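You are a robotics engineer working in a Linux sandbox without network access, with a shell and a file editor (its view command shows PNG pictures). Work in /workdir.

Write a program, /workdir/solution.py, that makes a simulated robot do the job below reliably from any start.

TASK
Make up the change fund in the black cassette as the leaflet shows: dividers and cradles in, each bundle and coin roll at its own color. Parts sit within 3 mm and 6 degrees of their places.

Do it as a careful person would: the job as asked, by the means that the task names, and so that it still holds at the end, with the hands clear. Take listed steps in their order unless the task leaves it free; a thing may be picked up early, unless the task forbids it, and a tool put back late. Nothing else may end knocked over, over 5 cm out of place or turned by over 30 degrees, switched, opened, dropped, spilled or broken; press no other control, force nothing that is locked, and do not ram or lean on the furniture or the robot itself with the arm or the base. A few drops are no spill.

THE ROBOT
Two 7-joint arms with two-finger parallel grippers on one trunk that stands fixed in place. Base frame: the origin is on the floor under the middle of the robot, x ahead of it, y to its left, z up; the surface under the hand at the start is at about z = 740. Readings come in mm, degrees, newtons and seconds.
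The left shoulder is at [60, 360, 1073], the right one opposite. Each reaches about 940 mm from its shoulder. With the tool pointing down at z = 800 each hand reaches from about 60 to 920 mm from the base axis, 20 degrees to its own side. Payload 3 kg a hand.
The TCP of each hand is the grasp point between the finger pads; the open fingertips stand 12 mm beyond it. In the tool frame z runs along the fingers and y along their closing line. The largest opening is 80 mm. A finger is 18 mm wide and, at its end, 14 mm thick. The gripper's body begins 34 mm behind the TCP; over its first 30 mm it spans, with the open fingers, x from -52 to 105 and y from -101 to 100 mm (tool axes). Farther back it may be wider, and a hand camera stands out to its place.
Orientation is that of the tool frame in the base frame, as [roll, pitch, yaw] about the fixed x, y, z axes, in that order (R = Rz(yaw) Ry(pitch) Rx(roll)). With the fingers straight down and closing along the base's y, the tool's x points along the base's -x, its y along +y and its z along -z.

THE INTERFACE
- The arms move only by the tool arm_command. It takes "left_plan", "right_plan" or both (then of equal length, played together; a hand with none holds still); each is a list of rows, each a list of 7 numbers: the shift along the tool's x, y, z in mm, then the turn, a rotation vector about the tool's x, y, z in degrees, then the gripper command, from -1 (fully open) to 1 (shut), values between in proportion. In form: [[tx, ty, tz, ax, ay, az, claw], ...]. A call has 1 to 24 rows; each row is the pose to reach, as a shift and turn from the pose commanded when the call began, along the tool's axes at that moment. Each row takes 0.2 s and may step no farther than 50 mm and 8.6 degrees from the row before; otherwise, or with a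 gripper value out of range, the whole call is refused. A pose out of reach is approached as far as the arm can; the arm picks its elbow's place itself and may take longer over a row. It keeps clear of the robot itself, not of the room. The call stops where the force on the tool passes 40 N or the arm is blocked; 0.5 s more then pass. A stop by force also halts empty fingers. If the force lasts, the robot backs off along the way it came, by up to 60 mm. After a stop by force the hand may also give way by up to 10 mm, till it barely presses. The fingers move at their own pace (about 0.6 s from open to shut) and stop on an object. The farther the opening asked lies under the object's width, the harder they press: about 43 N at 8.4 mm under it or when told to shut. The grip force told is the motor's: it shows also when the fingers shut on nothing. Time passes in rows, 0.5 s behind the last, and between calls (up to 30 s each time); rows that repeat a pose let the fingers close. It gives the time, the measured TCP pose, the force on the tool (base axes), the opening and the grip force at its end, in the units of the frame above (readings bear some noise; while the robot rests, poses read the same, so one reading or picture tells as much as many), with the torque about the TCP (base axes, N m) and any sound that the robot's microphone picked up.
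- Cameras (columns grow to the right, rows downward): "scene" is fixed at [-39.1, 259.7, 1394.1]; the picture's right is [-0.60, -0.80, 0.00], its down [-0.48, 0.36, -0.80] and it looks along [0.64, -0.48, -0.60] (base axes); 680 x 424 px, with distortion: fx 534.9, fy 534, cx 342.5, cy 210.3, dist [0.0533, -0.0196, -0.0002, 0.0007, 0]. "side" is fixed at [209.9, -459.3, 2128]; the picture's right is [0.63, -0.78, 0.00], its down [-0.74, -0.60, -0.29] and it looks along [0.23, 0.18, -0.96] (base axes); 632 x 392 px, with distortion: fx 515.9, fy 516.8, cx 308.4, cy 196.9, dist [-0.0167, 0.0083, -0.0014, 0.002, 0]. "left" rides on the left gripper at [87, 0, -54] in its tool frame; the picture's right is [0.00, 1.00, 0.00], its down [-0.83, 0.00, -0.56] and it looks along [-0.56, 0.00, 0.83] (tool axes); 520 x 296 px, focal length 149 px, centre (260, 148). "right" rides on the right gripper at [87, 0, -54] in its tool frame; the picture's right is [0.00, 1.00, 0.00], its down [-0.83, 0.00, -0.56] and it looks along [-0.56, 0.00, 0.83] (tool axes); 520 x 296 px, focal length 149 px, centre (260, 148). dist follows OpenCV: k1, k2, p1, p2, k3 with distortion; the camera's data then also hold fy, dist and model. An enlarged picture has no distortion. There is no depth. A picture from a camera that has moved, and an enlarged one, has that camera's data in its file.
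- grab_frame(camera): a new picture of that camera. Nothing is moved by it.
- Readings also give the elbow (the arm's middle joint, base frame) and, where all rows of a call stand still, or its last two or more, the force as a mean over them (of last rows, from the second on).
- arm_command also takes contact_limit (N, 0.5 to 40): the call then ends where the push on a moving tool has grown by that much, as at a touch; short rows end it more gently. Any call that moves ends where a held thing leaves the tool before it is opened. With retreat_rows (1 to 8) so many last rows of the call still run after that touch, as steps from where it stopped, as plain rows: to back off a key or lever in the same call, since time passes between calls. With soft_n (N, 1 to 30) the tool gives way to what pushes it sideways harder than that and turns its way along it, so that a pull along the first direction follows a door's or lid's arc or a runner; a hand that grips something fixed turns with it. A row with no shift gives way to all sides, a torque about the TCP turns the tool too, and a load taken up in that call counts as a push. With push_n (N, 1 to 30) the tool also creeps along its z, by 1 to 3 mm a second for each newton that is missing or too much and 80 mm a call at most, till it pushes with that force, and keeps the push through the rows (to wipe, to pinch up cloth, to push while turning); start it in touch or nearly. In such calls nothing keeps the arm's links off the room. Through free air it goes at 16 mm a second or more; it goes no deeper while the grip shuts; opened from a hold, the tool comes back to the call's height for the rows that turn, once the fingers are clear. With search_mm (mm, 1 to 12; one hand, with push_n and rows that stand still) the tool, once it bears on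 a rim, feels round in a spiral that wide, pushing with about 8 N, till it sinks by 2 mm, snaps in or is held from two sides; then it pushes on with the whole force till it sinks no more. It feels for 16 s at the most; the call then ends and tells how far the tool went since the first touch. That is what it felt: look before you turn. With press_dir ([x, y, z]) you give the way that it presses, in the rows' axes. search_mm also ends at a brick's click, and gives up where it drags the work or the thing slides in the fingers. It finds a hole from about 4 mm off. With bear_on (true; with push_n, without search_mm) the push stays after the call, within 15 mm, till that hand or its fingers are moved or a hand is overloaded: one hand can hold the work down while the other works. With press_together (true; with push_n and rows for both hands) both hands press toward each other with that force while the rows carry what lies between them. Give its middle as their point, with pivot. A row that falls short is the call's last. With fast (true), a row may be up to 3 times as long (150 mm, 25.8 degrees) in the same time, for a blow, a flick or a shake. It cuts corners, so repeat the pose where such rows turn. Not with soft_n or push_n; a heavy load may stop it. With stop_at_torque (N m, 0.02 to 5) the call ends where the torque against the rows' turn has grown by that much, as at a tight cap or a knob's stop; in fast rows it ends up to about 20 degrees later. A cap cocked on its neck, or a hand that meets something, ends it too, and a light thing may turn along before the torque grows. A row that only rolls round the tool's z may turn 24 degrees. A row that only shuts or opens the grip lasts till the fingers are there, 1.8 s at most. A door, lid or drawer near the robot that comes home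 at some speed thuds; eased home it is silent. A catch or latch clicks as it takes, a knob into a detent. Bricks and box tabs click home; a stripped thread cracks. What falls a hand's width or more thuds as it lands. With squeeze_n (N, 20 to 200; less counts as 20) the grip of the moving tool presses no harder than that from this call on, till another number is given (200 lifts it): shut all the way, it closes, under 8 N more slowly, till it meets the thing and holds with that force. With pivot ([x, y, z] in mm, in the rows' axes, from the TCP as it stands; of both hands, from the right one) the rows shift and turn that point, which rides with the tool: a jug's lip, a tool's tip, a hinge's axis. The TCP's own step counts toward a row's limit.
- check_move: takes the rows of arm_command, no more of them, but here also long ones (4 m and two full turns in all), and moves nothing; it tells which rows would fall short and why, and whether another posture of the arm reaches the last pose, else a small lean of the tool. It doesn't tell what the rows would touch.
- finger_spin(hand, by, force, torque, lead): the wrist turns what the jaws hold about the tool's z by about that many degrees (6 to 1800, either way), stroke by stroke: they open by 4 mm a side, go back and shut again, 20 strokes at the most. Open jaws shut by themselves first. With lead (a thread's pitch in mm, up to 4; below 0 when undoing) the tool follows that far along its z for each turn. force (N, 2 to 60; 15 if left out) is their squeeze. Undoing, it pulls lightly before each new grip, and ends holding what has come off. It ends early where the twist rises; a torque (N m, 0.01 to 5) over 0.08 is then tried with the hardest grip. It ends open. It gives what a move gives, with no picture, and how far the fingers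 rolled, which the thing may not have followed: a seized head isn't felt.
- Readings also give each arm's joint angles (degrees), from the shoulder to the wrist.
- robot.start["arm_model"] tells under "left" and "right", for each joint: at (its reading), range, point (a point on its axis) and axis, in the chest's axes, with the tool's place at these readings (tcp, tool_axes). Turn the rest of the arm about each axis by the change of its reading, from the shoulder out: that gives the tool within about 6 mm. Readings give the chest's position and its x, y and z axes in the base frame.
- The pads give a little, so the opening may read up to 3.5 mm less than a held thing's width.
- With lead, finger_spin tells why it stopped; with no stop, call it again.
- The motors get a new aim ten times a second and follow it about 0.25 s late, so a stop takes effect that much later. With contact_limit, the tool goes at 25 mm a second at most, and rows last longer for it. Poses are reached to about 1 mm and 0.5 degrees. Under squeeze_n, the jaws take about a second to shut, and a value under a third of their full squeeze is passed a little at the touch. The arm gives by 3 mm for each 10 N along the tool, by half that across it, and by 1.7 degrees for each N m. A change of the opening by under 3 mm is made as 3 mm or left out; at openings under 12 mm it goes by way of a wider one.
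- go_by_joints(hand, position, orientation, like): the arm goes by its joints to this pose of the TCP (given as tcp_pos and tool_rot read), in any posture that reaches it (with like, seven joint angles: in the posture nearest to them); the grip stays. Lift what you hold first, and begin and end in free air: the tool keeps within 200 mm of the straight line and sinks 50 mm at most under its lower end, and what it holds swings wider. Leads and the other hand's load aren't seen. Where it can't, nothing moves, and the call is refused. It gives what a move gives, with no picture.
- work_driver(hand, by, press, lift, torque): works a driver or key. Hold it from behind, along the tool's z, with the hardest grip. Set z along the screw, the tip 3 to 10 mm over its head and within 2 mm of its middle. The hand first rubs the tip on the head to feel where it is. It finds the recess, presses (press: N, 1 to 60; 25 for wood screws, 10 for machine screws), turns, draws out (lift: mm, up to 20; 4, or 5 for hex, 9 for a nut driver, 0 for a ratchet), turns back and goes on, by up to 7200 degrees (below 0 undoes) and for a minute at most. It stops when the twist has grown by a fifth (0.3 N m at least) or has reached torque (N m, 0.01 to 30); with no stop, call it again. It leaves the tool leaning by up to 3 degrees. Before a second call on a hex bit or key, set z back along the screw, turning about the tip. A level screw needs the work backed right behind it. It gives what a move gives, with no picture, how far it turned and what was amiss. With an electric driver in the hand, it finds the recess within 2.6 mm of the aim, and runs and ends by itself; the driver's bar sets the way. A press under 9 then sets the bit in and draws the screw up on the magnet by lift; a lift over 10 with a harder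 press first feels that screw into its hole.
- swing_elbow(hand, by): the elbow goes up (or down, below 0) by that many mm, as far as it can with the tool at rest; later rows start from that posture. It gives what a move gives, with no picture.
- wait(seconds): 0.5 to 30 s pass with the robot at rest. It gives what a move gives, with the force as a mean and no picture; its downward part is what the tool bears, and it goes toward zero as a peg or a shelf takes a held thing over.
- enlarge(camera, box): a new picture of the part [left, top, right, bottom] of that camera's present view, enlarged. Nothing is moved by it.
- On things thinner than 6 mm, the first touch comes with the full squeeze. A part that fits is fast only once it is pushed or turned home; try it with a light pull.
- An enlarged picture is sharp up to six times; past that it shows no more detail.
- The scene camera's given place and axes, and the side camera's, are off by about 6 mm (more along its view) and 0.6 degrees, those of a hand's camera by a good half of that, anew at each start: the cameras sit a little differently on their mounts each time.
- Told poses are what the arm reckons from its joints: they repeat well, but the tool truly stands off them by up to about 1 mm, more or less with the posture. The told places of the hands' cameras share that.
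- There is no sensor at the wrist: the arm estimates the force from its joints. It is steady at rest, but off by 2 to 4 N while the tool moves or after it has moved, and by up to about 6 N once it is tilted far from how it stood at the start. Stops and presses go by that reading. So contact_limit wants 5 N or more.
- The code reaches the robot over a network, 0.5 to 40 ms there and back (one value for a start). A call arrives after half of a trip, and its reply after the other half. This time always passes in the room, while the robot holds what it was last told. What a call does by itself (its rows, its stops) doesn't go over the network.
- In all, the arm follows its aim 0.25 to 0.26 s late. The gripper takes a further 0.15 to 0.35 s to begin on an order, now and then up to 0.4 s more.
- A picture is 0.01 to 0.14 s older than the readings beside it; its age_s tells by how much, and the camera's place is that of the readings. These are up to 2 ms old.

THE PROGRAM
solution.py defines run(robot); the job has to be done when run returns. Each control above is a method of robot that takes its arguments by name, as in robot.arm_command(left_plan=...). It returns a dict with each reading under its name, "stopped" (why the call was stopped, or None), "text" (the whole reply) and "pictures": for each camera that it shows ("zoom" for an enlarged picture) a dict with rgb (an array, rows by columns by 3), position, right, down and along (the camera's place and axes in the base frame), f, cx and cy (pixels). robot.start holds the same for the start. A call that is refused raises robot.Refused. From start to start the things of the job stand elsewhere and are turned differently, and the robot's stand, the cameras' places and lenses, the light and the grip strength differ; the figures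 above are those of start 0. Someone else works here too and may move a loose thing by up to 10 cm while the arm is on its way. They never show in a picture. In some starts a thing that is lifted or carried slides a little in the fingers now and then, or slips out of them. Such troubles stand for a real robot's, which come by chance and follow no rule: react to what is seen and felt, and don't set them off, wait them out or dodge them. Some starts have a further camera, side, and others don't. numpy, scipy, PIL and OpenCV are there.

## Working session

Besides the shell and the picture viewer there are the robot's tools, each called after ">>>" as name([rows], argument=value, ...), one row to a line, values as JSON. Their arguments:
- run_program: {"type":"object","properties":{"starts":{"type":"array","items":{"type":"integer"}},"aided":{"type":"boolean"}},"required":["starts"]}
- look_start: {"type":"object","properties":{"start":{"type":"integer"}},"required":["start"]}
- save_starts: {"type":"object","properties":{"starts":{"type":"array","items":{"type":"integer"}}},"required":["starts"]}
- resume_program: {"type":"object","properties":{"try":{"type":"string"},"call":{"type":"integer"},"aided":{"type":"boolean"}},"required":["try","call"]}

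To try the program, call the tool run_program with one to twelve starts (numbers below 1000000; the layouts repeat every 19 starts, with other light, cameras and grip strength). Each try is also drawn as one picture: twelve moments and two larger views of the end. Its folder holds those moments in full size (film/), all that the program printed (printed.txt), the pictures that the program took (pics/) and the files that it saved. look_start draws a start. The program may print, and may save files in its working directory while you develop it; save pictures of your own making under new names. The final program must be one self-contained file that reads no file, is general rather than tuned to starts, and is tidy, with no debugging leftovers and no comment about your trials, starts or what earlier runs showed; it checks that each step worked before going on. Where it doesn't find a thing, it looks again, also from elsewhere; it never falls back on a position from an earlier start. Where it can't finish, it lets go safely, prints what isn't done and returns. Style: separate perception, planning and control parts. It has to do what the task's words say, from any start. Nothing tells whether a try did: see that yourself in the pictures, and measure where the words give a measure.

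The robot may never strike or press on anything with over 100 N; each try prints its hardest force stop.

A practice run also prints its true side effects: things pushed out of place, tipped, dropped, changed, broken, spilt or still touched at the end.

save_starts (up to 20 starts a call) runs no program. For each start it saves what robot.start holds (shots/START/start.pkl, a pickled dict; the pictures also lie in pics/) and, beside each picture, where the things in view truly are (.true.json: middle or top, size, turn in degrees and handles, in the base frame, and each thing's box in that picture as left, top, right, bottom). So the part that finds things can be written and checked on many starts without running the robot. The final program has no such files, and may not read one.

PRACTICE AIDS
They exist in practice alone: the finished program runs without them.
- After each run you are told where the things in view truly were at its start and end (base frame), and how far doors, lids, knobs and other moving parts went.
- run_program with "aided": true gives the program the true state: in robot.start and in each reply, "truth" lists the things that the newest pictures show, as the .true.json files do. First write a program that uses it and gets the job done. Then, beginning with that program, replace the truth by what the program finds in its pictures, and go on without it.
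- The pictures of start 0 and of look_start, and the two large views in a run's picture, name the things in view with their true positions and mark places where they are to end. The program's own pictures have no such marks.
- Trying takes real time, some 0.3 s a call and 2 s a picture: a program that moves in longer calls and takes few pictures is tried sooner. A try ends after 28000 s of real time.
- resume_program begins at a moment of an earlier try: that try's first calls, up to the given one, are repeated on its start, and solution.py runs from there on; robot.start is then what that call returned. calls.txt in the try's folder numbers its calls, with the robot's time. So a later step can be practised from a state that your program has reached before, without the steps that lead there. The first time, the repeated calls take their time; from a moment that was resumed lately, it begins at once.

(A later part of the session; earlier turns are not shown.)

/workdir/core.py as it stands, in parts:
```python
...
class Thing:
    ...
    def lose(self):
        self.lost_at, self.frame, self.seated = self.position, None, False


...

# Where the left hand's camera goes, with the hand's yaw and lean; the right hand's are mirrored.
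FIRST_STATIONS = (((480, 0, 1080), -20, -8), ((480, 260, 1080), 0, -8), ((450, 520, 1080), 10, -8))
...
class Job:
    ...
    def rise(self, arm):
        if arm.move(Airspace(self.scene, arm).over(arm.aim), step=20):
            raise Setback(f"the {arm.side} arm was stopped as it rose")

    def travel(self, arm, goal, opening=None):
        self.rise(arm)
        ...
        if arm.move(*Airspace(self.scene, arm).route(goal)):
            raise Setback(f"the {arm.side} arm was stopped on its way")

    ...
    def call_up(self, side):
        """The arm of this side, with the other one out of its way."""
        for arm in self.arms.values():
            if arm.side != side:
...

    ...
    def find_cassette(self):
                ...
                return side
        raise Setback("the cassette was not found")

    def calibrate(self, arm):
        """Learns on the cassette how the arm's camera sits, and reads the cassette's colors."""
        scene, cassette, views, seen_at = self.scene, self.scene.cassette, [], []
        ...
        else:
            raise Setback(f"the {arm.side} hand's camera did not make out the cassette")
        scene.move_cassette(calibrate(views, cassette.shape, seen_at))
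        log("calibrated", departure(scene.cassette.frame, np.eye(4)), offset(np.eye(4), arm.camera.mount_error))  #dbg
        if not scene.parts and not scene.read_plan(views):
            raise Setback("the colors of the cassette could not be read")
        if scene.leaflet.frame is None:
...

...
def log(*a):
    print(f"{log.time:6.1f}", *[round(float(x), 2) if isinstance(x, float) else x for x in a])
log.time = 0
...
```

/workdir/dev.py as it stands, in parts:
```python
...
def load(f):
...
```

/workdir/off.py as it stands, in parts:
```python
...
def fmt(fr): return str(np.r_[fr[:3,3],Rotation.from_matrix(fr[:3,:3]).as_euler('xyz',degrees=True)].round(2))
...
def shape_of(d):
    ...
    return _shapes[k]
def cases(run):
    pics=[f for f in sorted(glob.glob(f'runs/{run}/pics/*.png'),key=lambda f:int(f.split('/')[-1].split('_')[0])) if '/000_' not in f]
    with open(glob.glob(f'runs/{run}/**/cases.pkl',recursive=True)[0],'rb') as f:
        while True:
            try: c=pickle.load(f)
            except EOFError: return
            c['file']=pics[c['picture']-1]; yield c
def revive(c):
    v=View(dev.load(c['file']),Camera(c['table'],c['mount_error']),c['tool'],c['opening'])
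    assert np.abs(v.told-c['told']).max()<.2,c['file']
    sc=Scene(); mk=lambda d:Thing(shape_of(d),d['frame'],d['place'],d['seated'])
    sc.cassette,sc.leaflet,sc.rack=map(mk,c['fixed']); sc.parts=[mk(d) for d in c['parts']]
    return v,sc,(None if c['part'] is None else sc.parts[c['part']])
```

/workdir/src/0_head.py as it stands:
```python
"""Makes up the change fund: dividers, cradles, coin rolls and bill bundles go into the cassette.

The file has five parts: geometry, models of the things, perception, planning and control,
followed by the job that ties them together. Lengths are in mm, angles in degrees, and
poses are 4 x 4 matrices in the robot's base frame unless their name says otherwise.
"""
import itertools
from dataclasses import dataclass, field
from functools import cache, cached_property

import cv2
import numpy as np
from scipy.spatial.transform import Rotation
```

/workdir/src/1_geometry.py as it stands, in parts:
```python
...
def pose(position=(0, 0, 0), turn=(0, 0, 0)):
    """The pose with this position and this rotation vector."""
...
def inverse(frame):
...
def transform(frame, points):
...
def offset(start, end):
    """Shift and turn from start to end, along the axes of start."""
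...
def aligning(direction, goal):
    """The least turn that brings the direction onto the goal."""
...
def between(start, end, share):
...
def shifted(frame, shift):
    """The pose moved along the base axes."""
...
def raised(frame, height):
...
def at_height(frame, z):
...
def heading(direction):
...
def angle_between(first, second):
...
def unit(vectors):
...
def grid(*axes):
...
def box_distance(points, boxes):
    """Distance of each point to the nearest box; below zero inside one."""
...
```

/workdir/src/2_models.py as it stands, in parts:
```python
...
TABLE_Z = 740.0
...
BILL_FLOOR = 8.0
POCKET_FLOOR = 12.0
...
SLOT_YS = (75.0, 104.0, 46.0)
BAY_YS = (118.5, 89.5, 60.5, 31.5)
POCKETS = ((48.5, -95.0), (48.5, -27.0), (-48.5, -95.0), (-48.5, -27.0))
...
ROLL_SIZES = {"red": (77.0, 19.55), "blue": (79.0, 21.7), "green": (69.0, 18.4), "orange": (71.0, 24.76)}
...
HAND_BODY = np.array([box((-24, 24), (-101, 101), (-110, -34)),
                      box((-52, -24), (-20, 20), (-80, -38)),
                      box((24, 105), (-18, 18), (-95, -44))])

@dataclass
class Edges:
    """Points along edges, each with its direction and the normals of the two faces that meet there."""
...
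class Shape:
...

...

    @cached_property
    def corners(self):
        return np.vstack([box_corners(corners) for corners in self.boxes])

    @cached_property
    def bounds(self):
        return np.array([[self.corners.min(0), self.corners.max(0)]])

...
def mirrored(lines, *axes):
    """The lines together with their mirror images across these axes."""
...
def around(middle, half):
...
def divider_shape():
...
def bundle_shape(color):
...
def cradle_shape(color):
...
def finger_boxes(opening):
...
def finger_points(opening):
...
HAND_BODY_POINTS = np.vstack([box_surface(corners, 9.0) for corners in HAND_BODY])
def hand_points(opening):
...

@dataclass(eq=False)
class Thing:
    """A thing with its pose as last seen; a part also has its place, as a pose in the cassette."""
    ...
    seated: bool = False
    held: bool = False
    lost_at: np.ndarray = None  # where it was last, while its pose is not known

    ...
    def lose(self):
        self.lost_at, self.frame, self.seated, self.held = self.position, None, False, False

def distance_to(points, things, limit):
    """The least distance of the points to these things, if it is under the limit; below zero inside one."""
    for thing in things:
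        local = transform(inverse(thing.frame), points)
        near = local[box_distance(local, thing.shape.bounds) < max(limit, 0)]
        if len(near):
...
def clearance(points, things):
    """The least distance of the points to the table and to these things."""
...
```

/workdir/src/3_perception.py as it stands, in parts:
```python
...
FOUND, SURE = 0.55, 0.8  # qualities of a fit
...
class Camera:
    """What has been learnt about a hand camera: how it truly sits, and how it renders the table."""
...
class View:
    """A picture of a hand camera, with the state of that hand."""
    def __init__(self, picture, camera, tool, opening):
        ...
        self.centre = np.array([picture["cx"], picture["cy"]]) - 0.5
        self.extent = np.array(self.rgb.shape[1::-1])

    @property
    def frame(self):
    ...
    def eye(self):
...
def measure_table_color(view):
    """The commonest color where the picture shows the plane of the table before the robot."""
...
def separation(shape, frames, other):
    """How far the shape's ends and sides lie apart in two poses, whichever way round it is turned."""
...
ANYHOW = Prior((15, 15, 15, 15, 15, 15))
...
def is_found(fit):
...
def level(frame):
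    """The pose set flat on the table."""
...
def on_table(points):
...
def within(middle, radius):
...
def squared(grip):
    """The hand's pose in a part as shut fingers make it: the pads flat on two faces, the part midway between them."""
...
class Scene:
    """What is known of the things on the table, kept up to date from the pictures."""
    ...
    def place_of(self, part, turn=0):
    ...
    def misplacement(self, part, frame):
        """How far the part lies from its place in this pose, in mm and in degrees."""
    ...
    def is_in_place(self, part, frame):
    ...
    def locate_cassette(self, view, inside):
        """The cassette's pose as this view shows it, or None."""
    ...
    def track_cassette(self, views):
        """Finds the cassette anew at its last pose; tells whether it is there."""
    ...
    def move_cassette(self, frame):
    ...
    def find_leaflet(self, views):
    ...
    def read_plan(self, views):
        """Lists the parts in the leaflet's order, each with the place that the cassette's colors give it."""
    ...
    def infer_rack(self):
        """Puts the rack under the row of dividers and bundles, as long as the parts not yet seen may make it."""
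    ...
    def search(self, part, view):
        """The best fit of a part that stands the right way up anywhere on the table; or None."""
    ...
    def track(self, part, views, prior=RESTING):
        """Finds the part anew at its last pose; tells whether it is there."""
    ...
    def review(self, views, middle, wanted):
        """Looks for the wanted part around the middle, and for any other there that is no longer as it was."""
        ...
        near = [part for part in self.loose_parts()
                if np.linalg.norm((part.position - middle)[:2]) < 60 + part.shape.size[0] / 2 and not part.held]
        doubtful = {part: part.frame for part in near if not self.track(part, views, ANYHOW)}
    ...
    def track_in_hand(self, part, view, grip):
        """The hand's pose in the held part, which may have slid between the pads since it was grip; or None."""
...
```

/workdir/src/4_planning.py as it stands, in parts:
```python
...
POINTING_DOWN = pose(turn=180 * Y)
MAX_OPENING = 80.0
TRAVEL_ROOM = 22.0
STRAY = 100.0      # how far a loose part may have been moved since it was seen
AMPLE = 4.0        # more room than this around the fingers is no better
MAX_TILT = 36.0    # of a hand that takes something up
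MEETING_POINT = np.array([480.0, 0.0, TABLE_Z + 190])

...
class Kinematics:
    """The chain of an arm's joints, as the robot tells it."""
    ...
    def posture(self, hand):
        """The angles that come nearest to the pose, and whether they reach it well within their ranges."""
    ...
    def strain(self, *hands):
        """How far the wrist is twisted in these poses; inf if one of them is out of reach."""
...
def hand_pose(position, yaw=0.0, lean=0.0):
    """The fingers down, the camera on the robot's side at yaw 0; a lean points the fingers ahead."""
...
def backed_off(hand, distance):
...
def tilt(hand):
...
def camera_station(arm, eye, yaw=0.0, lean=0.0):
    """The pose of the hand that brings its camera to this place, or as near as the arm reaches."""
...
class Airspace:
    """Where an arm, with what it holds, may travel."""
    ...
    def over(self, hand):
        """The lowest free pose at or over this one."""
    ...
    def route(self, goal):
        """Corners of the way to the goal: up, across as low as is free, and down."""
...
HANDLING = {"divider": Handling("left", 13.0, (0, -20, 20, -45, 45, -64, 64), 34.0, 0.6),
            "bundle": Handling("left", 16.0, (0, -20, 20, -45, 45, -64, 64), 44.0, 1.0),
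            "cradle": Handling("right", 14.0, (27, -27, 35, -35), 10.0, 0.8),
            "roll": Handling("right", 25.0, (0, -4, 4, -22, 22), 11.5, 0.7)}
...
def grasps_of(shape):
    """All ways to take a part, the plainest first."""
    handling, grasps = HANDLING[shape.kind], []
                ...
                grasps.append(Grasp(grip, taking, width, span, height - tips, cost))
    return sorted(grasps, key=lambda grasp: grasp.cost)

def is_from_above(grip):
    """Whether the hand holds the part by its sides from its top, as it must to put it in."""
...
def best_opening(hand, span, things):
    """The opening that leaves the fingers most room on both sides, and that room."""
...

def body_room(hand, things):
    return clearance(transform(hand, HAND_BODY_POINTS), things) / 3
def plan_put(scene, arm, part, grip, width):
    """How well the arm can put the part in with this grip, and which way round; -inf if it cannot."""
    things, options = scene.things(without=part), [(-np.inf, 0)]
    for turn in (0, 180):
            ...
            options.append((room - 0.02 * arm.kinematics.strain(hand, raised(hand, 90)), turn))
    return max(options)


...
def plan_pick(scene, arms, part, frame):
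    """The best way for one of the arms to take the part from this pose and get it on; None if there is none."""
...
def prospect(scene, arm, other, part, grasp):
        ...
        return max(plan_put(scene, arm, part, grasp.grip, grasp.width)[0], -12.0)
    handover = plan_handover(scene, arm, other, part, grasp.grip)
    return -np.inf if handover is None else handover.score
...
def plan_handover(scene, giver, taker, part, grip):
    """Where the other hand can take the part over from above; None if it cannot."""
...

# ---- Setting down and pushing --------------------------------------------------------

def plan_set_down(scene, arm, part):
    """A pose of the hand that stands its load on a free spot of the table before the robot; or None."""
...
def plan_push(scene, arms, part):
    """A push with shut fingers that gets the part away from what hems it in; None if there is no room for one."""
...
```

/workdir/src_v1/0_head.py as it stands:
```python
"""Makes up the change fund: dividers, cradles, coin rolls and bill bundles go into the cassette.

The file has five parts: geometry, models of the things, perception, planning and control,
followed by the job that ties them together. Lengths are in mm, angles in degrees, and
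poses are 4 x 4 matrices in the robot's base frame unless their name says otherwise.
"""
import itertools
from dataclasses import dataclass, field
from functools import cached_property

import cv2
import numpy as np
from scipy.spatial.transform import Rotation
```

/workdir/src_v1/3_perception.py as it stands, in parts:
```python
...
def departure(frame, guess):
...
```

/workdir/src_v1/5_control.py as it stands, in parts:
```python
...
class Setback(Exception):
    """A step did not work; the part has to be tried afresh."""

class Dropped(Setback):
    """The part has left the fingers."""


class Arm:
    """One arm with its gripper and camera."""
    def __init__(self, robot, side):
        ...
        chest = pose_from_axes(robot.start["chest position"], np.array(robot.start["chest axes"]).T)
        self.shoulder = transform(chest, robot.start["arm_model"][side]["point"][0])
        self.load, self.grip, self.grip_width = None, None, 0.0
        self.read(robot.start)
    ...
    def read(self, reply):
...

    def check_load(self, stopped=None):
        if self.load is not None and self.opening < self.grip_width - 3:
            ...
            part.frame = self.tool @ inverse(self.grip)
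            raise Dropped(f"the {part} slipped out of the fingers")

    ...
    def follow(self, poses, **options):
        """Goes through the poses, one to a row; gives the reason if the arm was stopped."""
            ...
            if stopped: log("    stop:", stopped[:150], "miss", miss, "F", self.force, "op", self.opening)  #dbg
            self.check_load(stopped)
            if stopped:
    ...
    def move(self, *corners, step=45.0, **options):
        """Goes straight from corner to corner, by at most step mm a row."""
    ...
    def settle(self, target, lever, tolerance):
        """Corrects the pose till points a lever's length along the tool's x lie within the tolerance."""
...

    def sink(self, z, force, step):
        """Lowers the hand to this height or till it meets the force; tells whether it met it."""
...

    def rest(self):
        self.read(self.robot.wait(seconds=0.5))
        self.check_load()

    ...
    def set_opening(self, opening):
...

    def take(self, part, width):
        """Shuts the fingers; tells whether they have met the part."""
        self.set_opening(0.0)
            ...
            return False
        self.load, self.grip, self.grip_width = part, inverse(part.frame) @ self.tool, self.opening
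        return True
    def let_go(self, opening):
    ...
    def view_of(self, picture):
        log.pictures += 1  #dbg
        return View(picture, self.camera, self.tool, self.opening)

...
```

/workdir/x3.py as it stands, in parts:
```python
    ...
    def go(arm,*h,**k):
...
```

```bash
cd /workdir && python3 - <<'E'
p='src/2_models.py'; s=open(p).read()
s=s.replace("    held: bool = False\n","").replace("self.lost_at, self.frame, self.seated, self.held = self.position, None, False, False","self.lost_at, self.frame, self.seated = self.position, None, False")
open(p,'w').write(s)
p='src/3_perception.py'; s=open(p).read()
s=s.replace(" and not part.held]","]"); open(p,'w').write(s)
p='src/4_planning.py'; s=open(p).read()
s=s.replace(" and not part.held]","]"); open(p,'w').write(s)
p='src/5_control.py'; s=open(p).read()
s=s.replace("MAX_OPENING = 80.0\n","")
s=s.replace('''class Dropped(Setback):
    """The part has left the fingers."""


''','')
s=s.replace('''        self.shoulder = transform(chest, robot.start["arm_model"][side]["point"][0])
''','''        self.kinematics = Kinematics(robot.start["arm_model"][side], chest)
''')
s=s.replace('''    def check_load(self, stopped=None):''','''    def check_load(self):''').replace("self.check_load(stopped)","self.check_load()")
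s=s.replace('raise Dropped(f"the {part} slipped out of the fingers")','log("DROP", part, part.position)  #dbg\n            raise Setback("it slipped out of the fingers")')
a=s.index('    def sink('); b=s.index('    def rest(')
s=s[:a]+'''    def advance(self, target, force, step):
        """Goes gently to the target or till it meets the force; tells how far short of it the hand has stopped."""
        way = target[:3, 3] - self.aim[:3, 3]
        count = max(1, int(np.ceil(np.linalg.norm(way) / step)))
        self.follow([shifted(self.aim, way * (i + 1) / count) for i in range(count)], contact_limit=force)
        return (target - self.tool)[:3, 3] @ unit(way)

'''+s[b:]
s=s.replace("self.load, self.grip, self.grip_width = part, inverse(part.frame) @ self.tool, self.opening","self.load, self.grip, self.grip_width = part, squared(inverse(frame) @ self.tool), self.opening")
s=s.replace('''    def take(self, part, width):
        """Shuts the fingers; tells whether they have met the part."""''','''    def take(self, part, frame, width):
        """Shuts the fingers, which should hold the part in this pose; tells whether they have met it."""''')
s=s.replace('''        return View(picture, self.camera, self.tool, self.opening)''','''        return View(picture, self.camera, self.tool, self.opening)''')
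open(p,'w').write(s)
p='src/3_perception.py'; s=open(p).read()
s=s.replace('''        self.extent = np.array(self.rgb.shape[1::-1])
''','''        self.extent = np.array(self.rgb.shape[1::-1])
        self.index = log.pictures  #dbg
''');open(p,'w').write(s)
E
cat > src/6_job.py <<'E'

# ======================================================================================
# The job
# ======================================================================================

# Where the left hand's camera goes, with the hand's yaw and lean; the right hand's are mirrored.
FIRST_STATIONS = (((480, 0, 1080), -20, -8), ((480, 260, 1080), 0, -8), ((450, 520, 1080), 10, -8))
# The same, counted from the cassette.
CALIBRATION_STATIONS = (((-140, 20, 250), 0, 8), ((-70, 140, 200), -55, 0),
                        ((-40, 20, 230), -15, -22), ((-120, -30, 190), 20, 0))
SURVEY_STATIONS = (((-110, 290, 330), 0, -10), ((-20, 240, 260), -15, -5), ((-200, 430, 300), 10, -12),
                   ((-250, 120, 280), -10, -15), ((60, 440, 280), 0, -5), ((-100, 20, 300), -20, -10))
ATTEMPTS = 10


class Job:
    def __init__(self, robot):
        self.scene = Scene()
        self.arms = {side: Arm(robot, side) for side in ("left", "right")}

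    # ---- Getting about ----

    def rise(self, arm):
        if arm.move(Airspace(self.scene, arm).over(arm.aim), step=20):
            raise Setback(f"the {arm.side} arm was stopped as it rose")

    def travel(self, arm, goal, opening=None):
        self.rise(arm)
        arm.asked_opening = arm.asked_opening if opening is None else opening
        if arm.move(*Airspace(self.scene, arm).route(goal)):
            raise Setback(f"the {arm.side} arm was stopped on its way")

    def hover(self, arm, hand, opening=None):
        self.travel(arm, Airspace(self.scene, arm, opening).over(hand), opening)

    def park(self, arm):
        rest = hand_pose((430, 540 * arm.sign, TABLE_Z + 260))
        if np.linalg.norm(offset(arm.tool, rest)) > 5:
            self.travel(arm, rest)

    def other(self, arm):
        return next(other for other in self.arms.values() if other is not arm)

    def call_up(self, side):
        """The arm of this side, with the other one out of its way."""
        self.park(self.other(self.arms[side]))
        return self.arms[side]

    def look(self, arm, eye, yaw, lean, points=None):
        self.hover(arm, camera_station(arm, eye, yaw, lean), MAX_OPENING)
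        view = arm.look(points)
        if arm.camera.table_color is None:
            arm.camera.table_color = measure_table_color(view)
        return view

    def look_from(self, arm, station, origin=np.zeros(3), points=None):
        (x, y, z), yaw, lean = station
        return self.look(arm, origin + (x, y * arm.sign, z), yaw * arm.sign, lean, points)

    def look_around(self, middle):
        """Three views of a place from different sides."""
        arm = self.call_up("left" if middle[1] > -40 else "right")
        spot, ahead = np.append(middle[:2], TABLE_Z + 30), heading(middle - arm.kinematics.shoulder)
        area = spot + grid((-110, 110), (-110, 110), (0,))
        eyes = {yaw: transform(pose(spot, Z * yaw), (-95, 0, 195)) for yaw in ahead + np.array([-65, 0, 65])}
        return [self.look(arm, eye, yaw, -8, area) for yaw, eye in eyes.items()]

    # ---- Getting to know the table ----

    def find_cassette(self):
        """Tells which arm has found it."""
        for station, side in itertools.product(FIRST_STATIONS, self.arms):
            frame = self.scene.locate_cassette(self.look_from(self.call_up(side), station), on_table)
            if frame is not None:
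                self.scene.move_cassette(frame)
                return side
        raise Setback("the cassette was not found")

    def calibrate(self, arm):
        """Learns on the cassette how the arm's camera sits, and reads the cassette's colors."""
        scene, cassette, views, seen_at = self.scene, self.scene.cassette, [], []
        for station in 2 * CALIBRATION_STATIONS:
            view = self.look_from(arm, station, cassette.position, cassette.corners if views else None)
            frame = scene.locate_cassette(view, within(cassette.position, 40 if views else 140))
            if frame is not None:
                views.append(view)
                seen_at.append(frame)
                scene.move_cassette(level(frame))
            if len(views) == len(CALIBRATION_STATIONS):
                break
        if len(views) < 2:
            raise Setback(f"the {arm.side} hand's camera did not make out the cassette")
        scene.move_cassette(calibrate(views, cassette.shape, seen_at))
        log("calibrated", departure(scene.cassette.frame, np.eye(4)), offset(np.eye(4), arm.camera.mount_error))  #dbg
        if not scene.parts:
            scene.read_plan(views)
        if scene.leaflet.frame is None:
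            scene.find_leaflet(views[:1])

    def survey(self, arm, parts, enough):
        """Looks from one station after another till all these parts are found this well."""
        scene, quality = self.scene, dict.fromkeys(parts, 0.0)
        for station in SURVEY_STATIONS:
            unsure = [part for part in parts if quality[part] < enough]
            if not unsure:
                break
            view = self.look_from(arm, station, scene.cassette.position)
            for part in sorted(unsure, key=lambda part: -part.shape.size[2]):
                fit = scene.search(part, view)
                if is_found(fit) and fit.quality > quality[part]:
                    part.frame, quality[part] = fit.frame, fit.quality
                    if part.lost_at is None:
                        scene.infer_rack()

    def get_to_know(self):
        first = self.find_cassette()
        for side in sorted(self.arms, key=lambda side: side != first):
            arm = self.call_up(side)
            self.calibrate(arm)
            self.survey(arm, [part for part in self.scene.parts if HANDLING[part.shape.kind].side == side], FOUND)
        if not self.scene.parts:
            raise Setback("the colors of the cassette could not be read")

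    def locate(self, part):
        """Looks for a part where it was last, then over the whole table, then closely all around."""
        usual = self.arms[HANDLING[part.shape.kind].side]
        last = self.scene.cassette.position + 250 * usual.sign * Y if part.lost_at is None else part.lost_at
        self.scene.review(self.look_around(last), last, part)
        for arm in (usual, self.other(usual)):
            if part.frame is None:
                self.survey(self.call_up(arm.side), [part], SURE)
        spots = np.array([transform(pose(last, Z * angle), 220 * X) for angle in range(0, 360, 60)])
        for spot in spots[on_table(spots)]:
            if part.frame is None:
                self.scene.review(self.look_around(spot), spot, part)
        if part.frame is None:
            raise Missing("it was not found")

    # ---- Taking up ----

    def close_in(self, arm, part, grasp):
        """Slides the open fingers over the part and shuts them."""
        target, opening = part.frame @ grasp.taking, arm.asked_opening
        standoff = backed_off(target, 1.15 * grasp.depth + 4)
        stopped = arm.move(standoff)
        if not stopped:
            arm.settle(standoff, 10, 0.9)
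        if stopped or arm.advance(target, 8, 4) > 3.5 or not arm.take(part, target @ inverse(grasp.grip), grasp.width):
            arm.set_opening(opening)
            arm.move(backed_off(arm.aim, 50))
            raise Setback("the fingers missed it")

    def pick(self, part):
        """Takes the part after a last look from close by; gives the arm that holds it, or None if it is hemmed in."""
        for _ in range(4):
            pick = plan_pick(self.scene, list(self.arms.values()), part, part.frame)
            if pick is None:
                return None
            log(" pick", pick.arm.side, pick.grasp.grip[:3, 3], pick.grasp.grip[:3, 2], "cost", pick.grasp.cost, "opening", pick.opening)  #dbg
            arm, expected = self.call_up(pick.arm.side), part.frame
            self.hover(arm, backed_off(expected @ pick.grasp.taking, pick.grasp.depth), pick.opening)
            if not self.scene.track(part, [arm.look()]):
                break
            if separation(part.shape, part.frame, expected) < 6:
                self.close_in(arm, part, pick.grasp)
                return arm
        raise Setback("it is not where it was seen")

    def push_free(self, part):
        push = plan_push(self.scene, list(self.arms.values()), part)
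        if push is None:
            raise Missing("there is no room to take it")
        log(" push", push.start[:3, 3], push.end[:3, 3])  #dbg
        arm = self.call_up(push.arm.side)
        self.hover(arm, push.start, 0.0)
        if arm.advance(push.start, 8, 5) < 4:
            arm.advance(push.end, 15, 4)
            arm.move(between(arm.aim, push.start, 0.15))

    def look_at_load(self, arm):
        view = arm.look()
        grip = self.scene.track_in_hand(arm.load, view, arm.grip)
        arm.grip = arm.grip if grip is None else grip
        arm.load.frame = arm.tool @ inverse(arm.grip)
        return view

    def hand_over(self, giver):
        """Passes a part that is held by the wrong faces to the other hand, which takes it from above."""
        part, taker = giver.load, self.other(giver)
        self.rise(giver)
        self.look_at_load(giver)
        plan = plan_handover(self.scene, giver, taker, part, giver.grip)
        if plan is None:
            raise Setback("the other hand cannot take it over")
        log(" handover", departure(plan.frame, np.eye(4)), plan.grasp.grip[:3, 3], plan.grasp.grip[:3, 2])  #dbg
        self.travel(giver, plan.frame @ giver.grip)
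        self.look_at_load(giver)
        self.travel(taker, backed_off(part.frame @ plan.grasp.grip, 110), plan.grasp.width + 22)
        giver.rest()
        self.close_in(taker, part, plan.grasp)
        giver.let_go(min(giver.grip_width + 20, MAX_OPENING))
        giver.move(backed_off(giver.aim, 110))
        return self.call_up(taker.side)

    # ---- Putting down ----

    def put(self, arm):
        """Lowers the load into its place till it meets the bottom, and lets go."""
        scene, part = self.scene, arm.load
        handling, width = HANDLING[part.shape.kind], part.shape.size[1]
        for _ in range(5):
            turn = plan_put(scene, arm, part, arm.grip, width)[1]
            if turn is None:
                raise Setback("it cannot be put in as it is held")
            self.hover(arm, scene.place_of(part, turn) @ arm.grip)
            scene.track_cassette([self.look_at_load(arm)])
            if plan_put(scene, arm, part, arm.grip, width)[1] != turn:
                continue
            target = scene.place_of(part, turn) @ arm.grip
            approach = raised(target, handling.entry + 3)
            if arm.move(at_height(target, arm.aim[2, 3]), approach):
                continue
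            arm.settle(approach, part.shape.size[0] / 2, handling.play)
            short = arm.advance(raised(target, -3), 10, 2.5)
            log("  sunk", departure(arm.tool, target))  #dbg
            if short < 6.5:
                arm.let_go(min(best_opening(arm.tool, width, scene.things(without=part))[0], width + 6))
                return
        raise Setback("it did not go in")

    def set_down(self, arm):
        """Stands the load on a free spot of the table, else on what is under it, and lets go."""
        hand = plan_set_down(self.scene, arm, arm.load)
        log(" set down", hand if hand is None else hand[:3, 3])  #dbg
        if hand is not None:
            self.hover(arm, hand)
            arm.move(raised(hand, 20))
        arm.advance(at_height(arm.aim, TABLE_Z), 8, 2.5)
        arm.let_go(min(arm.grip_width + 16, MAX_OPENING))

    def free_hands(self):
        for arm in self.arms.values():
            for _ in range(3):
                if arm.load is not None:
                    with contextlib.suppress(Setback):
                        self.set_down(self.call_up(arm.side))

    # ---- One part after another ----

    def inspect(self, arm, part):
        self.rise(arm)
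        views = [arm.look()]
        self.scene.track_cassette(views)
        if not (self.scene.track(part, views) and self.scene.is_in_place(part, part.frame)):
            raise Setback("it does not seem to sit right")
        log(" result", part, self.scene.misplacement(part, part.frame))  #dbg

    def attempt(self, part):
        """One try at a part; tells whether it now sits in its place."""
        looked_for = part.frame is None
        if looked_for:
            self.locate(part)
        if self.scene.is_in_place(part, part.frame):
            return True
        arm = self.pick(part)
        if arm is None:
            if looked_for:
                self.push_free(part)
            return False
        if not is_from_above(arm.grip):
            arm = self.hand_over(arm)
        self.put(arm)
        self.inspect(arm, part)
        return True

    def install(self, part):
        log("==", part)  #dbg
        for _ in range(ATTEMPTS):
            try:
                part.seated = self.attempt(part)
            except Setback as setback:
                log("SETBACK", setback)  #dbg
                print(f"The {part}: {setback}.")
                self.free_hands()
                if isinstance(setback, Missing):
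                    return
            if part.seated:
                return
            if part.frame is not None:
                part.lose()

    def run(self):
        self.get_to_know()
        for part in self.scene.parts:
            self.install(part)
        views = self.look_around(self.scene.cassette.position)
        self.scene.track_cassette(views)
        for part in self.scene.parts:
            if part.seated:
                self.scene.track(part, views, ANYHOW)
                log("FINAL", part, self.scene.misplacement(part, part.frame))  #dbg
            else:
                print(f"Not done: the {part}.")
        for arm in self.arms.values():
            self.park(arm)


def run(robot):
    try:
        Job(robot).run()
    except Setback as setback:
        print(setback)
E
python3 - <<'E'
p='/workdir/src/5_control.py'; s=open(p).read()
s=s.replace('''class Arm:''','''class Missing(Setback):
    """The part cannot be had at all."""


class Arm:''');open(p,'w').write(s)
p='/workdir/src/4_planning.py'; s=open(p).read()
s=s.replace('''    """How well the arm can put the part in with this grip, and which way round; -inf if it cannot."""
    things, options = scene.things(without=part), [(-np.inf, 0)]''','''    """How well the arm can put the part in with this grip, and which way round; -inf and None if it cannot."""
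    things, options = scene.things(without=part), [(-np.inf, None)]''').replace("    return max(options)\n","    return max(options, key=lambda option: option[0])\n")
open(p,'w').write(s)
p='/workdir/src/0_head.py'; s=open(p).read()
s=s.replace('import itertools','import contextlib\nimport itertools'); open(p,'w').write(s)
E
cat > dbg.py <<'E'


import pickle as _pickle
np.set_printoptions(precision=2, suppress=True, linewidth=220, legacy='1.25')
def log(*a):
    line = ' '.join([f"{log.time:6.1f}", *[str(round(float(x), 2) if isinstance(x, (float, np.floating)) else np.array(x) if isinstance(x, tuple) else x) for x in a]])
    if log.recording:
        with open('log.txt', 'a') as f: f.write(line + '\n')
    else: print(line)
log.time = 0
log.pictures = -2
log.recording = True
def euler(fr): return np.r_[fr[:3,3],Rotation.from_matrix(fr[:3,:3]).as_euler('xyz',degrees=True)].round(1)
def show(fit, ref=None):
    return fit and f"q={fit.quality:.2f} s={fit.support:.2f} c={fit.color:.2f} {euler(fit.frame) if ref is None else departure(fit.frame, ref).round(1)}"
def _describe(t):
    return dict(kind=t.shape.kind, color=t.shape.color, size=t.shape.size, frame=t.frame, place=t.place, seated=t.seated)
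def record(tag, views, scene, part=None, extra=None):
    if not log.recording: return
    with open('cases.pkl', 'ab') as f:
        _pickle.dump(dict(tag=tag, t=log.time, extra=extra, views=[dict(picture=v.index, told=v.told, tool=v.tool, opening=v.opening,
                          mount_error=v.camera.mount_error, table=v.camera.table_color) for v in views],
                          part=None if part is None else scene.parts.index(part), parts=[_describe(p) for p in scene.parts],
                          fixed=[_describe(t) for t in (scene.cassette, scene.leaflet, scene.rack)]), f)
E
python3 - <<'E'
p='/workdir/off.py'; s=open(p).read()
a=s.index('def cases(')
s=s[:a]+'''def cases(run):
    pics=[f for f in sorted(glob.glob(f'runs/{run}/pics/*.png'),key=lambda f:int(f.split('/')[-1].split('_')[0])) if '/000_' not in f]
    with open(glob.glob(f'runs/{run}/**/cases.pkl',recursive=True)[0],'rb') as f:
        while True:
            try: c=pickle.load(f)
            except EOFError: return
            for v in c['views']: v['file']=pics[v['picture']-1]
            yield c
def revive(c):
    V=[]
    for d in c['views']:
        v=View(dev.load(d['file']),Camera(d['table'],d['mount_error']),d['tool'],d['opening']); v.file=d['file']
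        assert np.abs(v.told-d['told']).max()<.2,d['file']
        V.append(v)
    sc=Scene(); mk=lambda d:Thing(shape_of(d),d['frame'],d['place'],d['seated'])
    sc.cassette,sc.leaflet,sc.rack=map(mk,c['fixed']); sc.parts=[mk(d) for d in c['parts']]
    return V,sc,(None if c['part'] is None else sc.parts[c['part']])
class FakeRobot:
    start=pickle.load(open('shots/0/start.pkl','rb'))
def arms(): return [Arm(FakeRobot,s) for s in('left','right')]
'''
open(p,'w').write(s)
E
./build.sh && cat > t3.py <<'E'
from off import *
L,R=arms()
t=time.time()
for a,h in ((L,hand_pose((480,220,1000))),(R,hand_pose((480,-220,1000),180)),(L,hand_pose((480,220,1000),180)),(R,pose((530,0,930))@pose(turn=X*45)@hand_pose((0,0,6),0)),(R,pose((530,0,930))@pose(turn=X*45)@hand_pose((0,0,6),180)),(R,hand_pose((860,-360,760),0,0)),(R,hand_pose((790,-360,760),0,0)),(R,hand_pose((900,-500,760),0,21))):
    print(a.kinematics.posture(h))
print(time.time()-t)
sc=Scene(); sc.cassette.frame=pose((625,-130,740))
seats=[(divider_shape(),(0,y),BILL_FLOOR) for y in SLOT_YS]+[(cradle_shape(c),xy,POCKET_FLOOR) for c,xy in zip(ROLL_SIZES,POCKETS)]+[(bundle_shape('red'),(0,BAY_YS[0]),BILL_FLOOR)]
sc.parts=[Thing(shape, place=pose((*xy, floor + shape.size[2] / 2))) for shape, xy, floor in seats]
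for p,fr in ((sc.parts[0],pose((550,200,767),Z*10)),(sc.parts[0],pose((550,200,746),Z*10)@pose(turn=X*90)),(sc.parts[0],pose((550,200,746),Z*-30)@pose(turn=-X*90)),(sc.parts[-1],pose((550,200,745.4),Z*50)@pose(turn=X*90)),(sc.parts[0],pose((550,200,762),Z*10)@pose(turn=X*40)),
   (sc.parts[3],pose((550,-400,760),Z*10)@pose(turn=X*90)),(sc.parts[3],pose((450,-300,753),Z*10)@pose(turn=X*180)),(sc.parts[3],pose((650,-560,753),Z*70)@pose(turn=X*180)),(sc.parts[3],pose((450,-300,785),Z*10)@pose(turn=Y*90))):
    p.frame=fr; t=time.time(); k=plan_pick(sc,[L,R],p,fr)
    print(p,fmt(fr),round(time.time()-t,1),k and (k.arm.side,k.grasp.grip[:3,3],k.grasp.grip[:3,2],k.grasp.cost,k.opening,tilt(fr@k.grasp.taking)))
    if k and not is_from_above(k.grasp.grip):
        o=R if k.arm is L else L; h=plan_handover(sc,k.arm,o,p,k.grasp.grip)
        print('    ',fmt(h.frame),h.grasp.grip[:3,3],h.grasp.grip[:3,2],h.score,k.arm.kinematics.posture(h.frame@k.grasp.grip)[0],o.kinematics.posture(h.frame@h.grasp.grip)[0])
    p.frame=None
E
python3 t3.py
```

```text
(array([ 18.46, -12.45,   0.  , 143.9 ,  -0.  ,  48.54,  18.44]), True)
(array([  18.42,  -12.51,    0.  ,  143.97,    0.  ,   48.54, -161.56]), True)
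(array([  18.46,  -12.45,    0.  ,  143.9 ,   -0.  ,   48.54, -161.56]), True)
(array([ 31.44,  14.06,   0.  , 127.04,  75.44,  38.54, -30.74]), True)
(array([  31.44,   14.06,    0.  ,  127.04,   75.44,   38.54, -210.74]), False)
(array([-0.02, 76.55,  0.  , 48.  , -0.  , 63.56,  0.01]), False)
(array([-0.03, 56.77,  0.  , 77.7 , -0.  , 45.5 ,  0.01]), True)
(array([ -9.86,  77.98,   0.  ,  48.  ,   5.82,  37.17, -14.09]), False)
0.017298221588134766
divider [550. 200. 767.   0.   0.  10.] 0.4 ('left', array([ 0.,  0., 21.]), array([ 0.,  0., -1.]), 0.0, 28.0, 0.0)
divider [550. 200. 746.  90.   0.  10.] 13.6 ('left', array([64.  ,  9.01,  0.  ]), array([-0.12, -0.99, -0.  ]), 2.8499999999999996, 60.0, 6.9999999999999725)
     [480.     0.   930.    45.04  -2.05   4.95] [-20.   0.  21.] [ 0.  0. -1.] 2.4851071925995742 [ 29.07  15.08   0.   124.76  71.15  42.18 -26.36] [ 34.34   4.4    0.   138.56  77.82  38.15 -36.63]
divider [550. 200. 746. -90.   0. -30.] 12.0 ('left', array([-64.,  -8.,   0.]), array([ 0.,  1., -0.]), 1.5, 60.0, 0.0)
     [480.   0. 930. -45. -30. 180.] [20. -0. 21.] [-0.  0. -1.] 1.2276115550511932 [  24.07   26.27    0.    113.82   62.08   63.37 -185.01] [ 26.37  11.67   0.   127.93  63.29  62.25  -3.73]
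red bundle [550.  200.  745.4  90.    0.   50. ] 21.6 ('left', array([64.  ,  9.61,  0.  ]), array([-0.12, -0.99, -0.  ]), 2.8499999999999996, 78.0, 6.9999999999999725)
     [480.     0.   930.    45.04  -2.05   4.95] [-20.   0.  29.] [ 0.  0. -1.] 2.425542062695598 [ 29.03  15.     0.   124.81  71.1   42.22 -26.33] [ 33.61   3.24   0.   139.16  76.68  38.71 -35.91]
divider [550. 200. 762.  40.   0.  10.] 0.1 ('left', array([ 0.  ,  0.  , 19.29]), array([ 0.,  0., -1.]), 2.0, 43.09873267083636, 29.999999999999993)
red cradle [ 550. -400.  760.   90.    0.   10.] 45.8 ('right', array([27., 18.,  0.]), array([ 0., -1., -0.]), 0.0, 42.0, 0.0)
     [ 480.      0.    930.     53.53   34.83 -137.02] [-27.     0.    13.43] [ 0.36  0.   -0.93] -4.205533458428894 [ 30.81   7.23   0.   138.14  80.89  43.33  88.85] [ 41.47   6.87   0.   130.58 154.     6.71  84.81]
red cradle [ 450. -300.  753.  180.    0.   10.] 23.2 ('left', array([ 27.  ,   0.  , -12.01]), array([ 0.12, -0.  ,  0.99]), 1.05, 56.0, 7.000000000000024)
     [480.     0.   930.    83.02  63.29  -7.81] [-27.   0.  11.] [ 0.  0. -1.] 1.8414172855600908 [ 20.55  24.53   0.   134.02 109.6   79.16  -6.36] [ 22.13  14.28   0.   140.51 110.42  77.26  -2.98]
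red cradle [ 650. -560.  753. -180.    0.   70.] 63.7 ('right', array([ 27.  ,   0.  , -12.01]), array([ 0.12, -0.  ,  0.99]), 1.05, 56.0, 7.000000000000024)
     [480.     0.   930.   -83.02  63.29   7.81] [-27.   0.  11.] [ 0.  0. -1.] -8.399154079014723 [ 20.5   24.5    0.   134.07 109.61  79.16  -6.37] [ 22.18  14.32   0.   140.46 110.4   77.26  -2.97]
red cradle [ 450. -300.  785.  -10.   90.    0.] 27.9 ('left', array([-43.,   0.,   0.]), array([ 1.,  0., -0.]), 0.0, 56.0, 0.0)
     [480.     0.   930.    20.75  43.08 -75.49] [35.  0. 11.] [ 0.  0. -1.] 0.7364604425604725 [ 36.92   0.92   0.   141.07  93.96  27.1   36.28] [ 35.34   8.53   0.   138.06 100.84  28.63  27.02]<sys>:0: UserWarning: Gimbal lock detected. Setting third angle to zero since it is not possible to uniquely determine all angles.
```

```bash
cd /workdir && python3 - <<'E'
p='src/4_planning.py'; s=open(p).read()
a=s.index('def body_room('); b=s.index('# ---- Setting down and pushing')
s=s[:a]+'''def cheapest(options, costs):
    """The option that costs least, or None if all cost inf; costs(option) is drawn on only as far as needed."""
    queue = [(0.0, i, option, costs(option)) for i, option in enumerate(options)]
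    while queue:
        total, i, option, items = heapq.heappop(queue)
        cost = next(items, None)
        if cost is None:
            return option
        if cost < np.inf:
            heapq.heappush(queue, (total + cost, i, option, items))
    return None


def tightness(room):
    return max(AMPLE - room, 0) if room >= 0 else np.inf


def body_room(hand, things):
    return clearance(transform(hand, HAND_BODY_POINTS), things) / 3


def plan_put(scene, arm, part, grip):
    """How awkward it is for the arm to put the part in with this grip, and which way round; inf and None if it can't."""
    things, options = scene.things(without=part), [(np.inf, None)]
    for turn in (0, 180):
        hand = scene.place_of(part, turn) @ grip
        room = min(clearance(transform(hand, finger_points(part.shape.size[1])), things) + 0.5, body_room(hand, things))
        options.append((tightness(room) + 0.02 * arm.kinematics.strain(hand, raised(hand, 90)), turn))
    return min(options, key=lambda option: option[0])


@dataclass
class Pick:
    arm: object
    grasp: Grasp
    opening: float


def plan_pick(scene, arms, part, frame):
    """The best way for one of the arms to take the part from this pose and get it on; None if there is none."""
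    things = scene.things(without=part)

    @cache
    def opening_for(grasp):
        return best_opening(frame @ grasp.taking, grasp.span, things)

    def costs(option):
        grasp, (arm, other) = option
        hand, direct = frame @ grasp.taking, is_from_above(grasp.grip)
        yield grasp.cost + 3 * (arm.side != HANDLING[part.shape.kind].side) + 8 * (not direct)
        yield tightness(opening_for(grasp)[1])
        yield 0.02 * arm.kinematics.strain(hand, raised(hand, 70))
        yield tightness(body_room(hand, things))
        if direct:
            yield min(plan_put(scene, arm, part, grasp.grip)[0], 2 * DETOUR)
        else:
            handover = plan_handover(scene, arm, other, part, grasp.grip)
            yield np.inf if handover is None else DETOUR * (plan_put(scene, other, part, handover.grasp.grip)[1] is None)

    upright = [grasp for grasp in grasps_of(part.shape) if (frame @ grasp.taking)[2, 2] < -np.cos(np.radians(MAX_TILT))]
    best = cheapest(itertools.product(upright, (arms, arms[::-1])), costs)
    return best and Pick(best[1][0], best[0], opening_for(best[0])[0])


# ---- Turning a part by way of the other hand -----------------------------------------

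@dataclass
class Handover:
    frame: np.ndarray   # of the part as the hands meet
    grasp: Grasp        # of the hand that takes over


def hands_apart(shape, giving, taking):
    """The distance between two hands that have these grips on a part, their fingers a little open."""
    first, second = (np.abs(grip[:3, 1]) @ shape.size + HANDOVER_GAP for grip in (giving, taking))
    points = transform(inverse(giving) @ taking, hand_points(round(second))[::2])
    return box_distance(points, np.vstack([HAND_BODY, finger_boxes(first)])).min()


def meeting(giver, taker, giving, taking):
    """A pose of the part that both hands reach from their own sides, as upright as may be; or None."""
    facing = aligning(giving[:3, 2] - taking[:3, 2], Y * taker.sign)
    steepest = angle_between(giving[:3, 2], taking[:3, 2]) / 2 + 20

    def costs(frame):
        hands = {giver: frame @ giving, taker: frame @ taking}
        leaning = max(tilt(hand) for hand in hands.values())
        yield leaning if leaning < steepest else np.inf
        for arm, hand in hands.items():
            yield 0 if transform(hand, HAND_BODY_POINTS)[:, 2].min() > TABLE_Z + 100 else np.inf
            yield 0.1 * arm.kinematics.strain(hand, backed_off(hand, WITHDRAWAL))

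    return cheapest((pose(MEETING_POINT, Z * swing) @ pose(turn=X * roll) @ pose(turn=Y * spin) @ facing
                     for swing, roll, spin in grid((0, 25, -25), (0, 15, -15), range(0, 360, 30))), costs)


def plan_handover(scene, giver, taker, part, grip):
    """Where the other hand can take the part over from above; None if it cannot."""
    @cache
    def frame_for(grasp):
        return meeting(giver, taker, grip, grasp.grip)

    def costs(grasp):
        yield grasp.cost
        yield 0 if hands_apart(part.shape, grip, grasp.grip) > 10 else np.inf
        yield min(plan_put(scene, taker, part, grasp.grip)[0], DETOUR)
        yield np.inf if frame_for(grasp) is None else 0

    plain = [grasp for grasp in grasps_of(part.shape)
             if is_from_above(grasp.grip) and grasp.span == grasp.width and grasp.cost < 3]
    best = cheapest(plain, costs)
    return best and Handover(frame_for(best), best)


'''+s[b:]
s=s.replace('''MEETING_POINT =''','''DETOUR = 8.0       # what speaks against setting a part down on its way, counted like mm of room that are lacking
HANDOVER_GAP, WITHDRAWAL = 20.0, 110.0
MEETING_POINT =''')
s=s.replace('''@dataclass
class Grasp:''','''@dataclass(eq=False)
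class Grasp:''')
s=s.replace('''    return sorted(grasps, key=lambda grasp: grasp.cost)''','''    return grasps''').replace('"""All ways to take a part, the plainest first."""','"""All ways to take a part, each with what speaks against it."""')
open(p,'w').write(s)
p='src/0_head.py'; s=open(p).read()
s=s.replace('import itertools','import heapq\nimport itertools'); open(p,'w').write(s)
p='src/6_job.py'; s=open(p).read()
s=s.replace("plan_put(scene, arm, part, arm.grip, width)","plan_put(scene, arm, part, arm.grip)")
s=s.replace("plan.grasp.grip, 110), plan.grasp.width + 22)","plan.grasp.grip, WITHDRAWAL), plan.grasp.width + HANDOVER_GAP)").replace("giver.grip_width + 20,","giver.grip_width + HANDOVER_GAP,").replace("backed_off(giver.aim, 110)","backed_off(giver.aim, WITHDRAWAL)")
open(p,'w').write(s)
p='src/2_models.py'; s=open(p).read()
s=s.replace('''    for thing in things:
        local = transform(inverse(thing.frame), points)
        near =''','''    middle = points.mean(0)
    radius = np.linalg.norm(points - middle, axis=1).max()
    for thing in things:
        if np.linalg.norm(thing.position - middle) - thing.shape.radius - radius > limit:
            continue
        local = transform(inverse(thing.frame), points)
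        near =''')
s=s.replace('''    @cached_property
    def surface(''','''    @cached_property
    def radius(self):
        return np.linalg.norm(self.corners, axis=1).max()

    @cached_property
    def surface(''')
open(p,'w').write(s)
E
sed -i 's/,h.score,/,/' t3.py; ./build.sh && python3 t3.py 2>&1 | tail -17
```

```text
0.014925003051757812
divider [550. 200. 767.   0.   0.  10.] 0.4 ('left', array([ 0.,  0., 21.]), array([ 0.,  0., -1.]), 0.0, 28.0, 0.0)
divider [550. 200. 746.  90.   0.  10.] 0.1 ('left', array([0., 8., 0.]), array([ 0., -1., -0.]), 0.0, 60.0, 0.0)
     [480.   0. 930.  45. -30.  -0.] [-64.   0.  21.] [-0.  0. -1.] [ 40.63   7.04   0.   136.48 125.89  22.24 -91.71] [ 43.69   3.69   0.   144.48 139.22  24.11  76.6 ]
divider [550. 200. 746. -90.   0. -30.] 0.1 ('left', array([ 0., -8.,  0.]), array([ 0.,  1., -0.]), 0.0, 60.0, 0.0)
     [480.   0. 930. -45.  30. 180.] [64.  0. 21.] [ 0.  0. -1.] [ 40.63   7.04   0.   136.48 125.89  22.24  88.29] [ 43.69   3.69   0.   144.48 139.22  24.11  76.6 ]
red bundle [550.  200.  745.4  90.    0.   50. ] 0.4 ('left', array([0. , 8.6, 0. ]), array([ 0., -1., -0.]), 0.0, 78.0, 0.0)
     [480.   0. 930.  45.  30.  -0.] [-64.   0.  29.] [-0.  0. -1.] [ 26.75  15.84   0.   124.75  64.    61.59  -4.66] [  27.64    3.73    0.    134.43   63.32   62.15 -181.84]
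divider [550. 200. 762.  40.   0.  10.] 0.1 ('left', array([ 0.  ,  0.  , 19.29]), array([ 0.,  0., -1.]), 2.0, 43.09873267083636, 29.999999999999993)
red cradle [ 550. -400.  760.   90.    0.   10.] 45.5 ('right', array([27., 18.,  0.]), array([ 0., -1., -0.]), 0.0, 42.0, 0.0)
     [480.   0. 930.  45.  30. 180.] [-35.   0.  11.] [-0.  0. -1.] [ 41.77   4.67   0.   140.58 131.08  22.74  83.71] [ 38.74   7.31   0.   133.59 117.21  21.83 -83.98]
red cradle [ 450. -300.  753.  180.    0.   10.] 17.6 ('left', array([ 27.,   0., -11.]), array([ 0., -0.,  1.]), 0.0, 56.0, 0.0)
     [480.   0. 930.  65. -90.   0.] [-27.   0.  11.] [-0.  0. -1.] [  16.93   27.57    0.    120.64   83.11   94.25 -148.47] [ 27.97  19.75   0.   146.19 142.16  78.82   8.57]
red cradle [ 650. -560.  753. -180.    0.   70.] 148.4 ('right', array([ 27.,   0., -11.]), array([ 0., -0.,  1.]), 0.0, 56.0, 0.0)
     [480.   0. 930. -65.  90.   0.] [-27.   0.  11.] [-0.  0. -1.] [ 27.97  19.75   0.   146.19 142.16  78.82   8.57] [  16.93   27.57    0.    120.64   83.11   94.25 -148.47]
red cradle [ 450. -300.  785.  -10.   90.    0.] 5.7 ('left', array([-43.,   0.,   0.]), array([ 1., -0., -0.]), 0.0, 42.00000000000001, 0.0)
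     [ 480.      0.    930.    -20.75   43.08 -104.51] [27. -0. 11.] [-0.  0. -1.] [  27.29    7.5     0.    131.83   65.67   51.38 -194.91] [  28.68   11.36    0.    132.95   70.34   48.76 -110.47]
```

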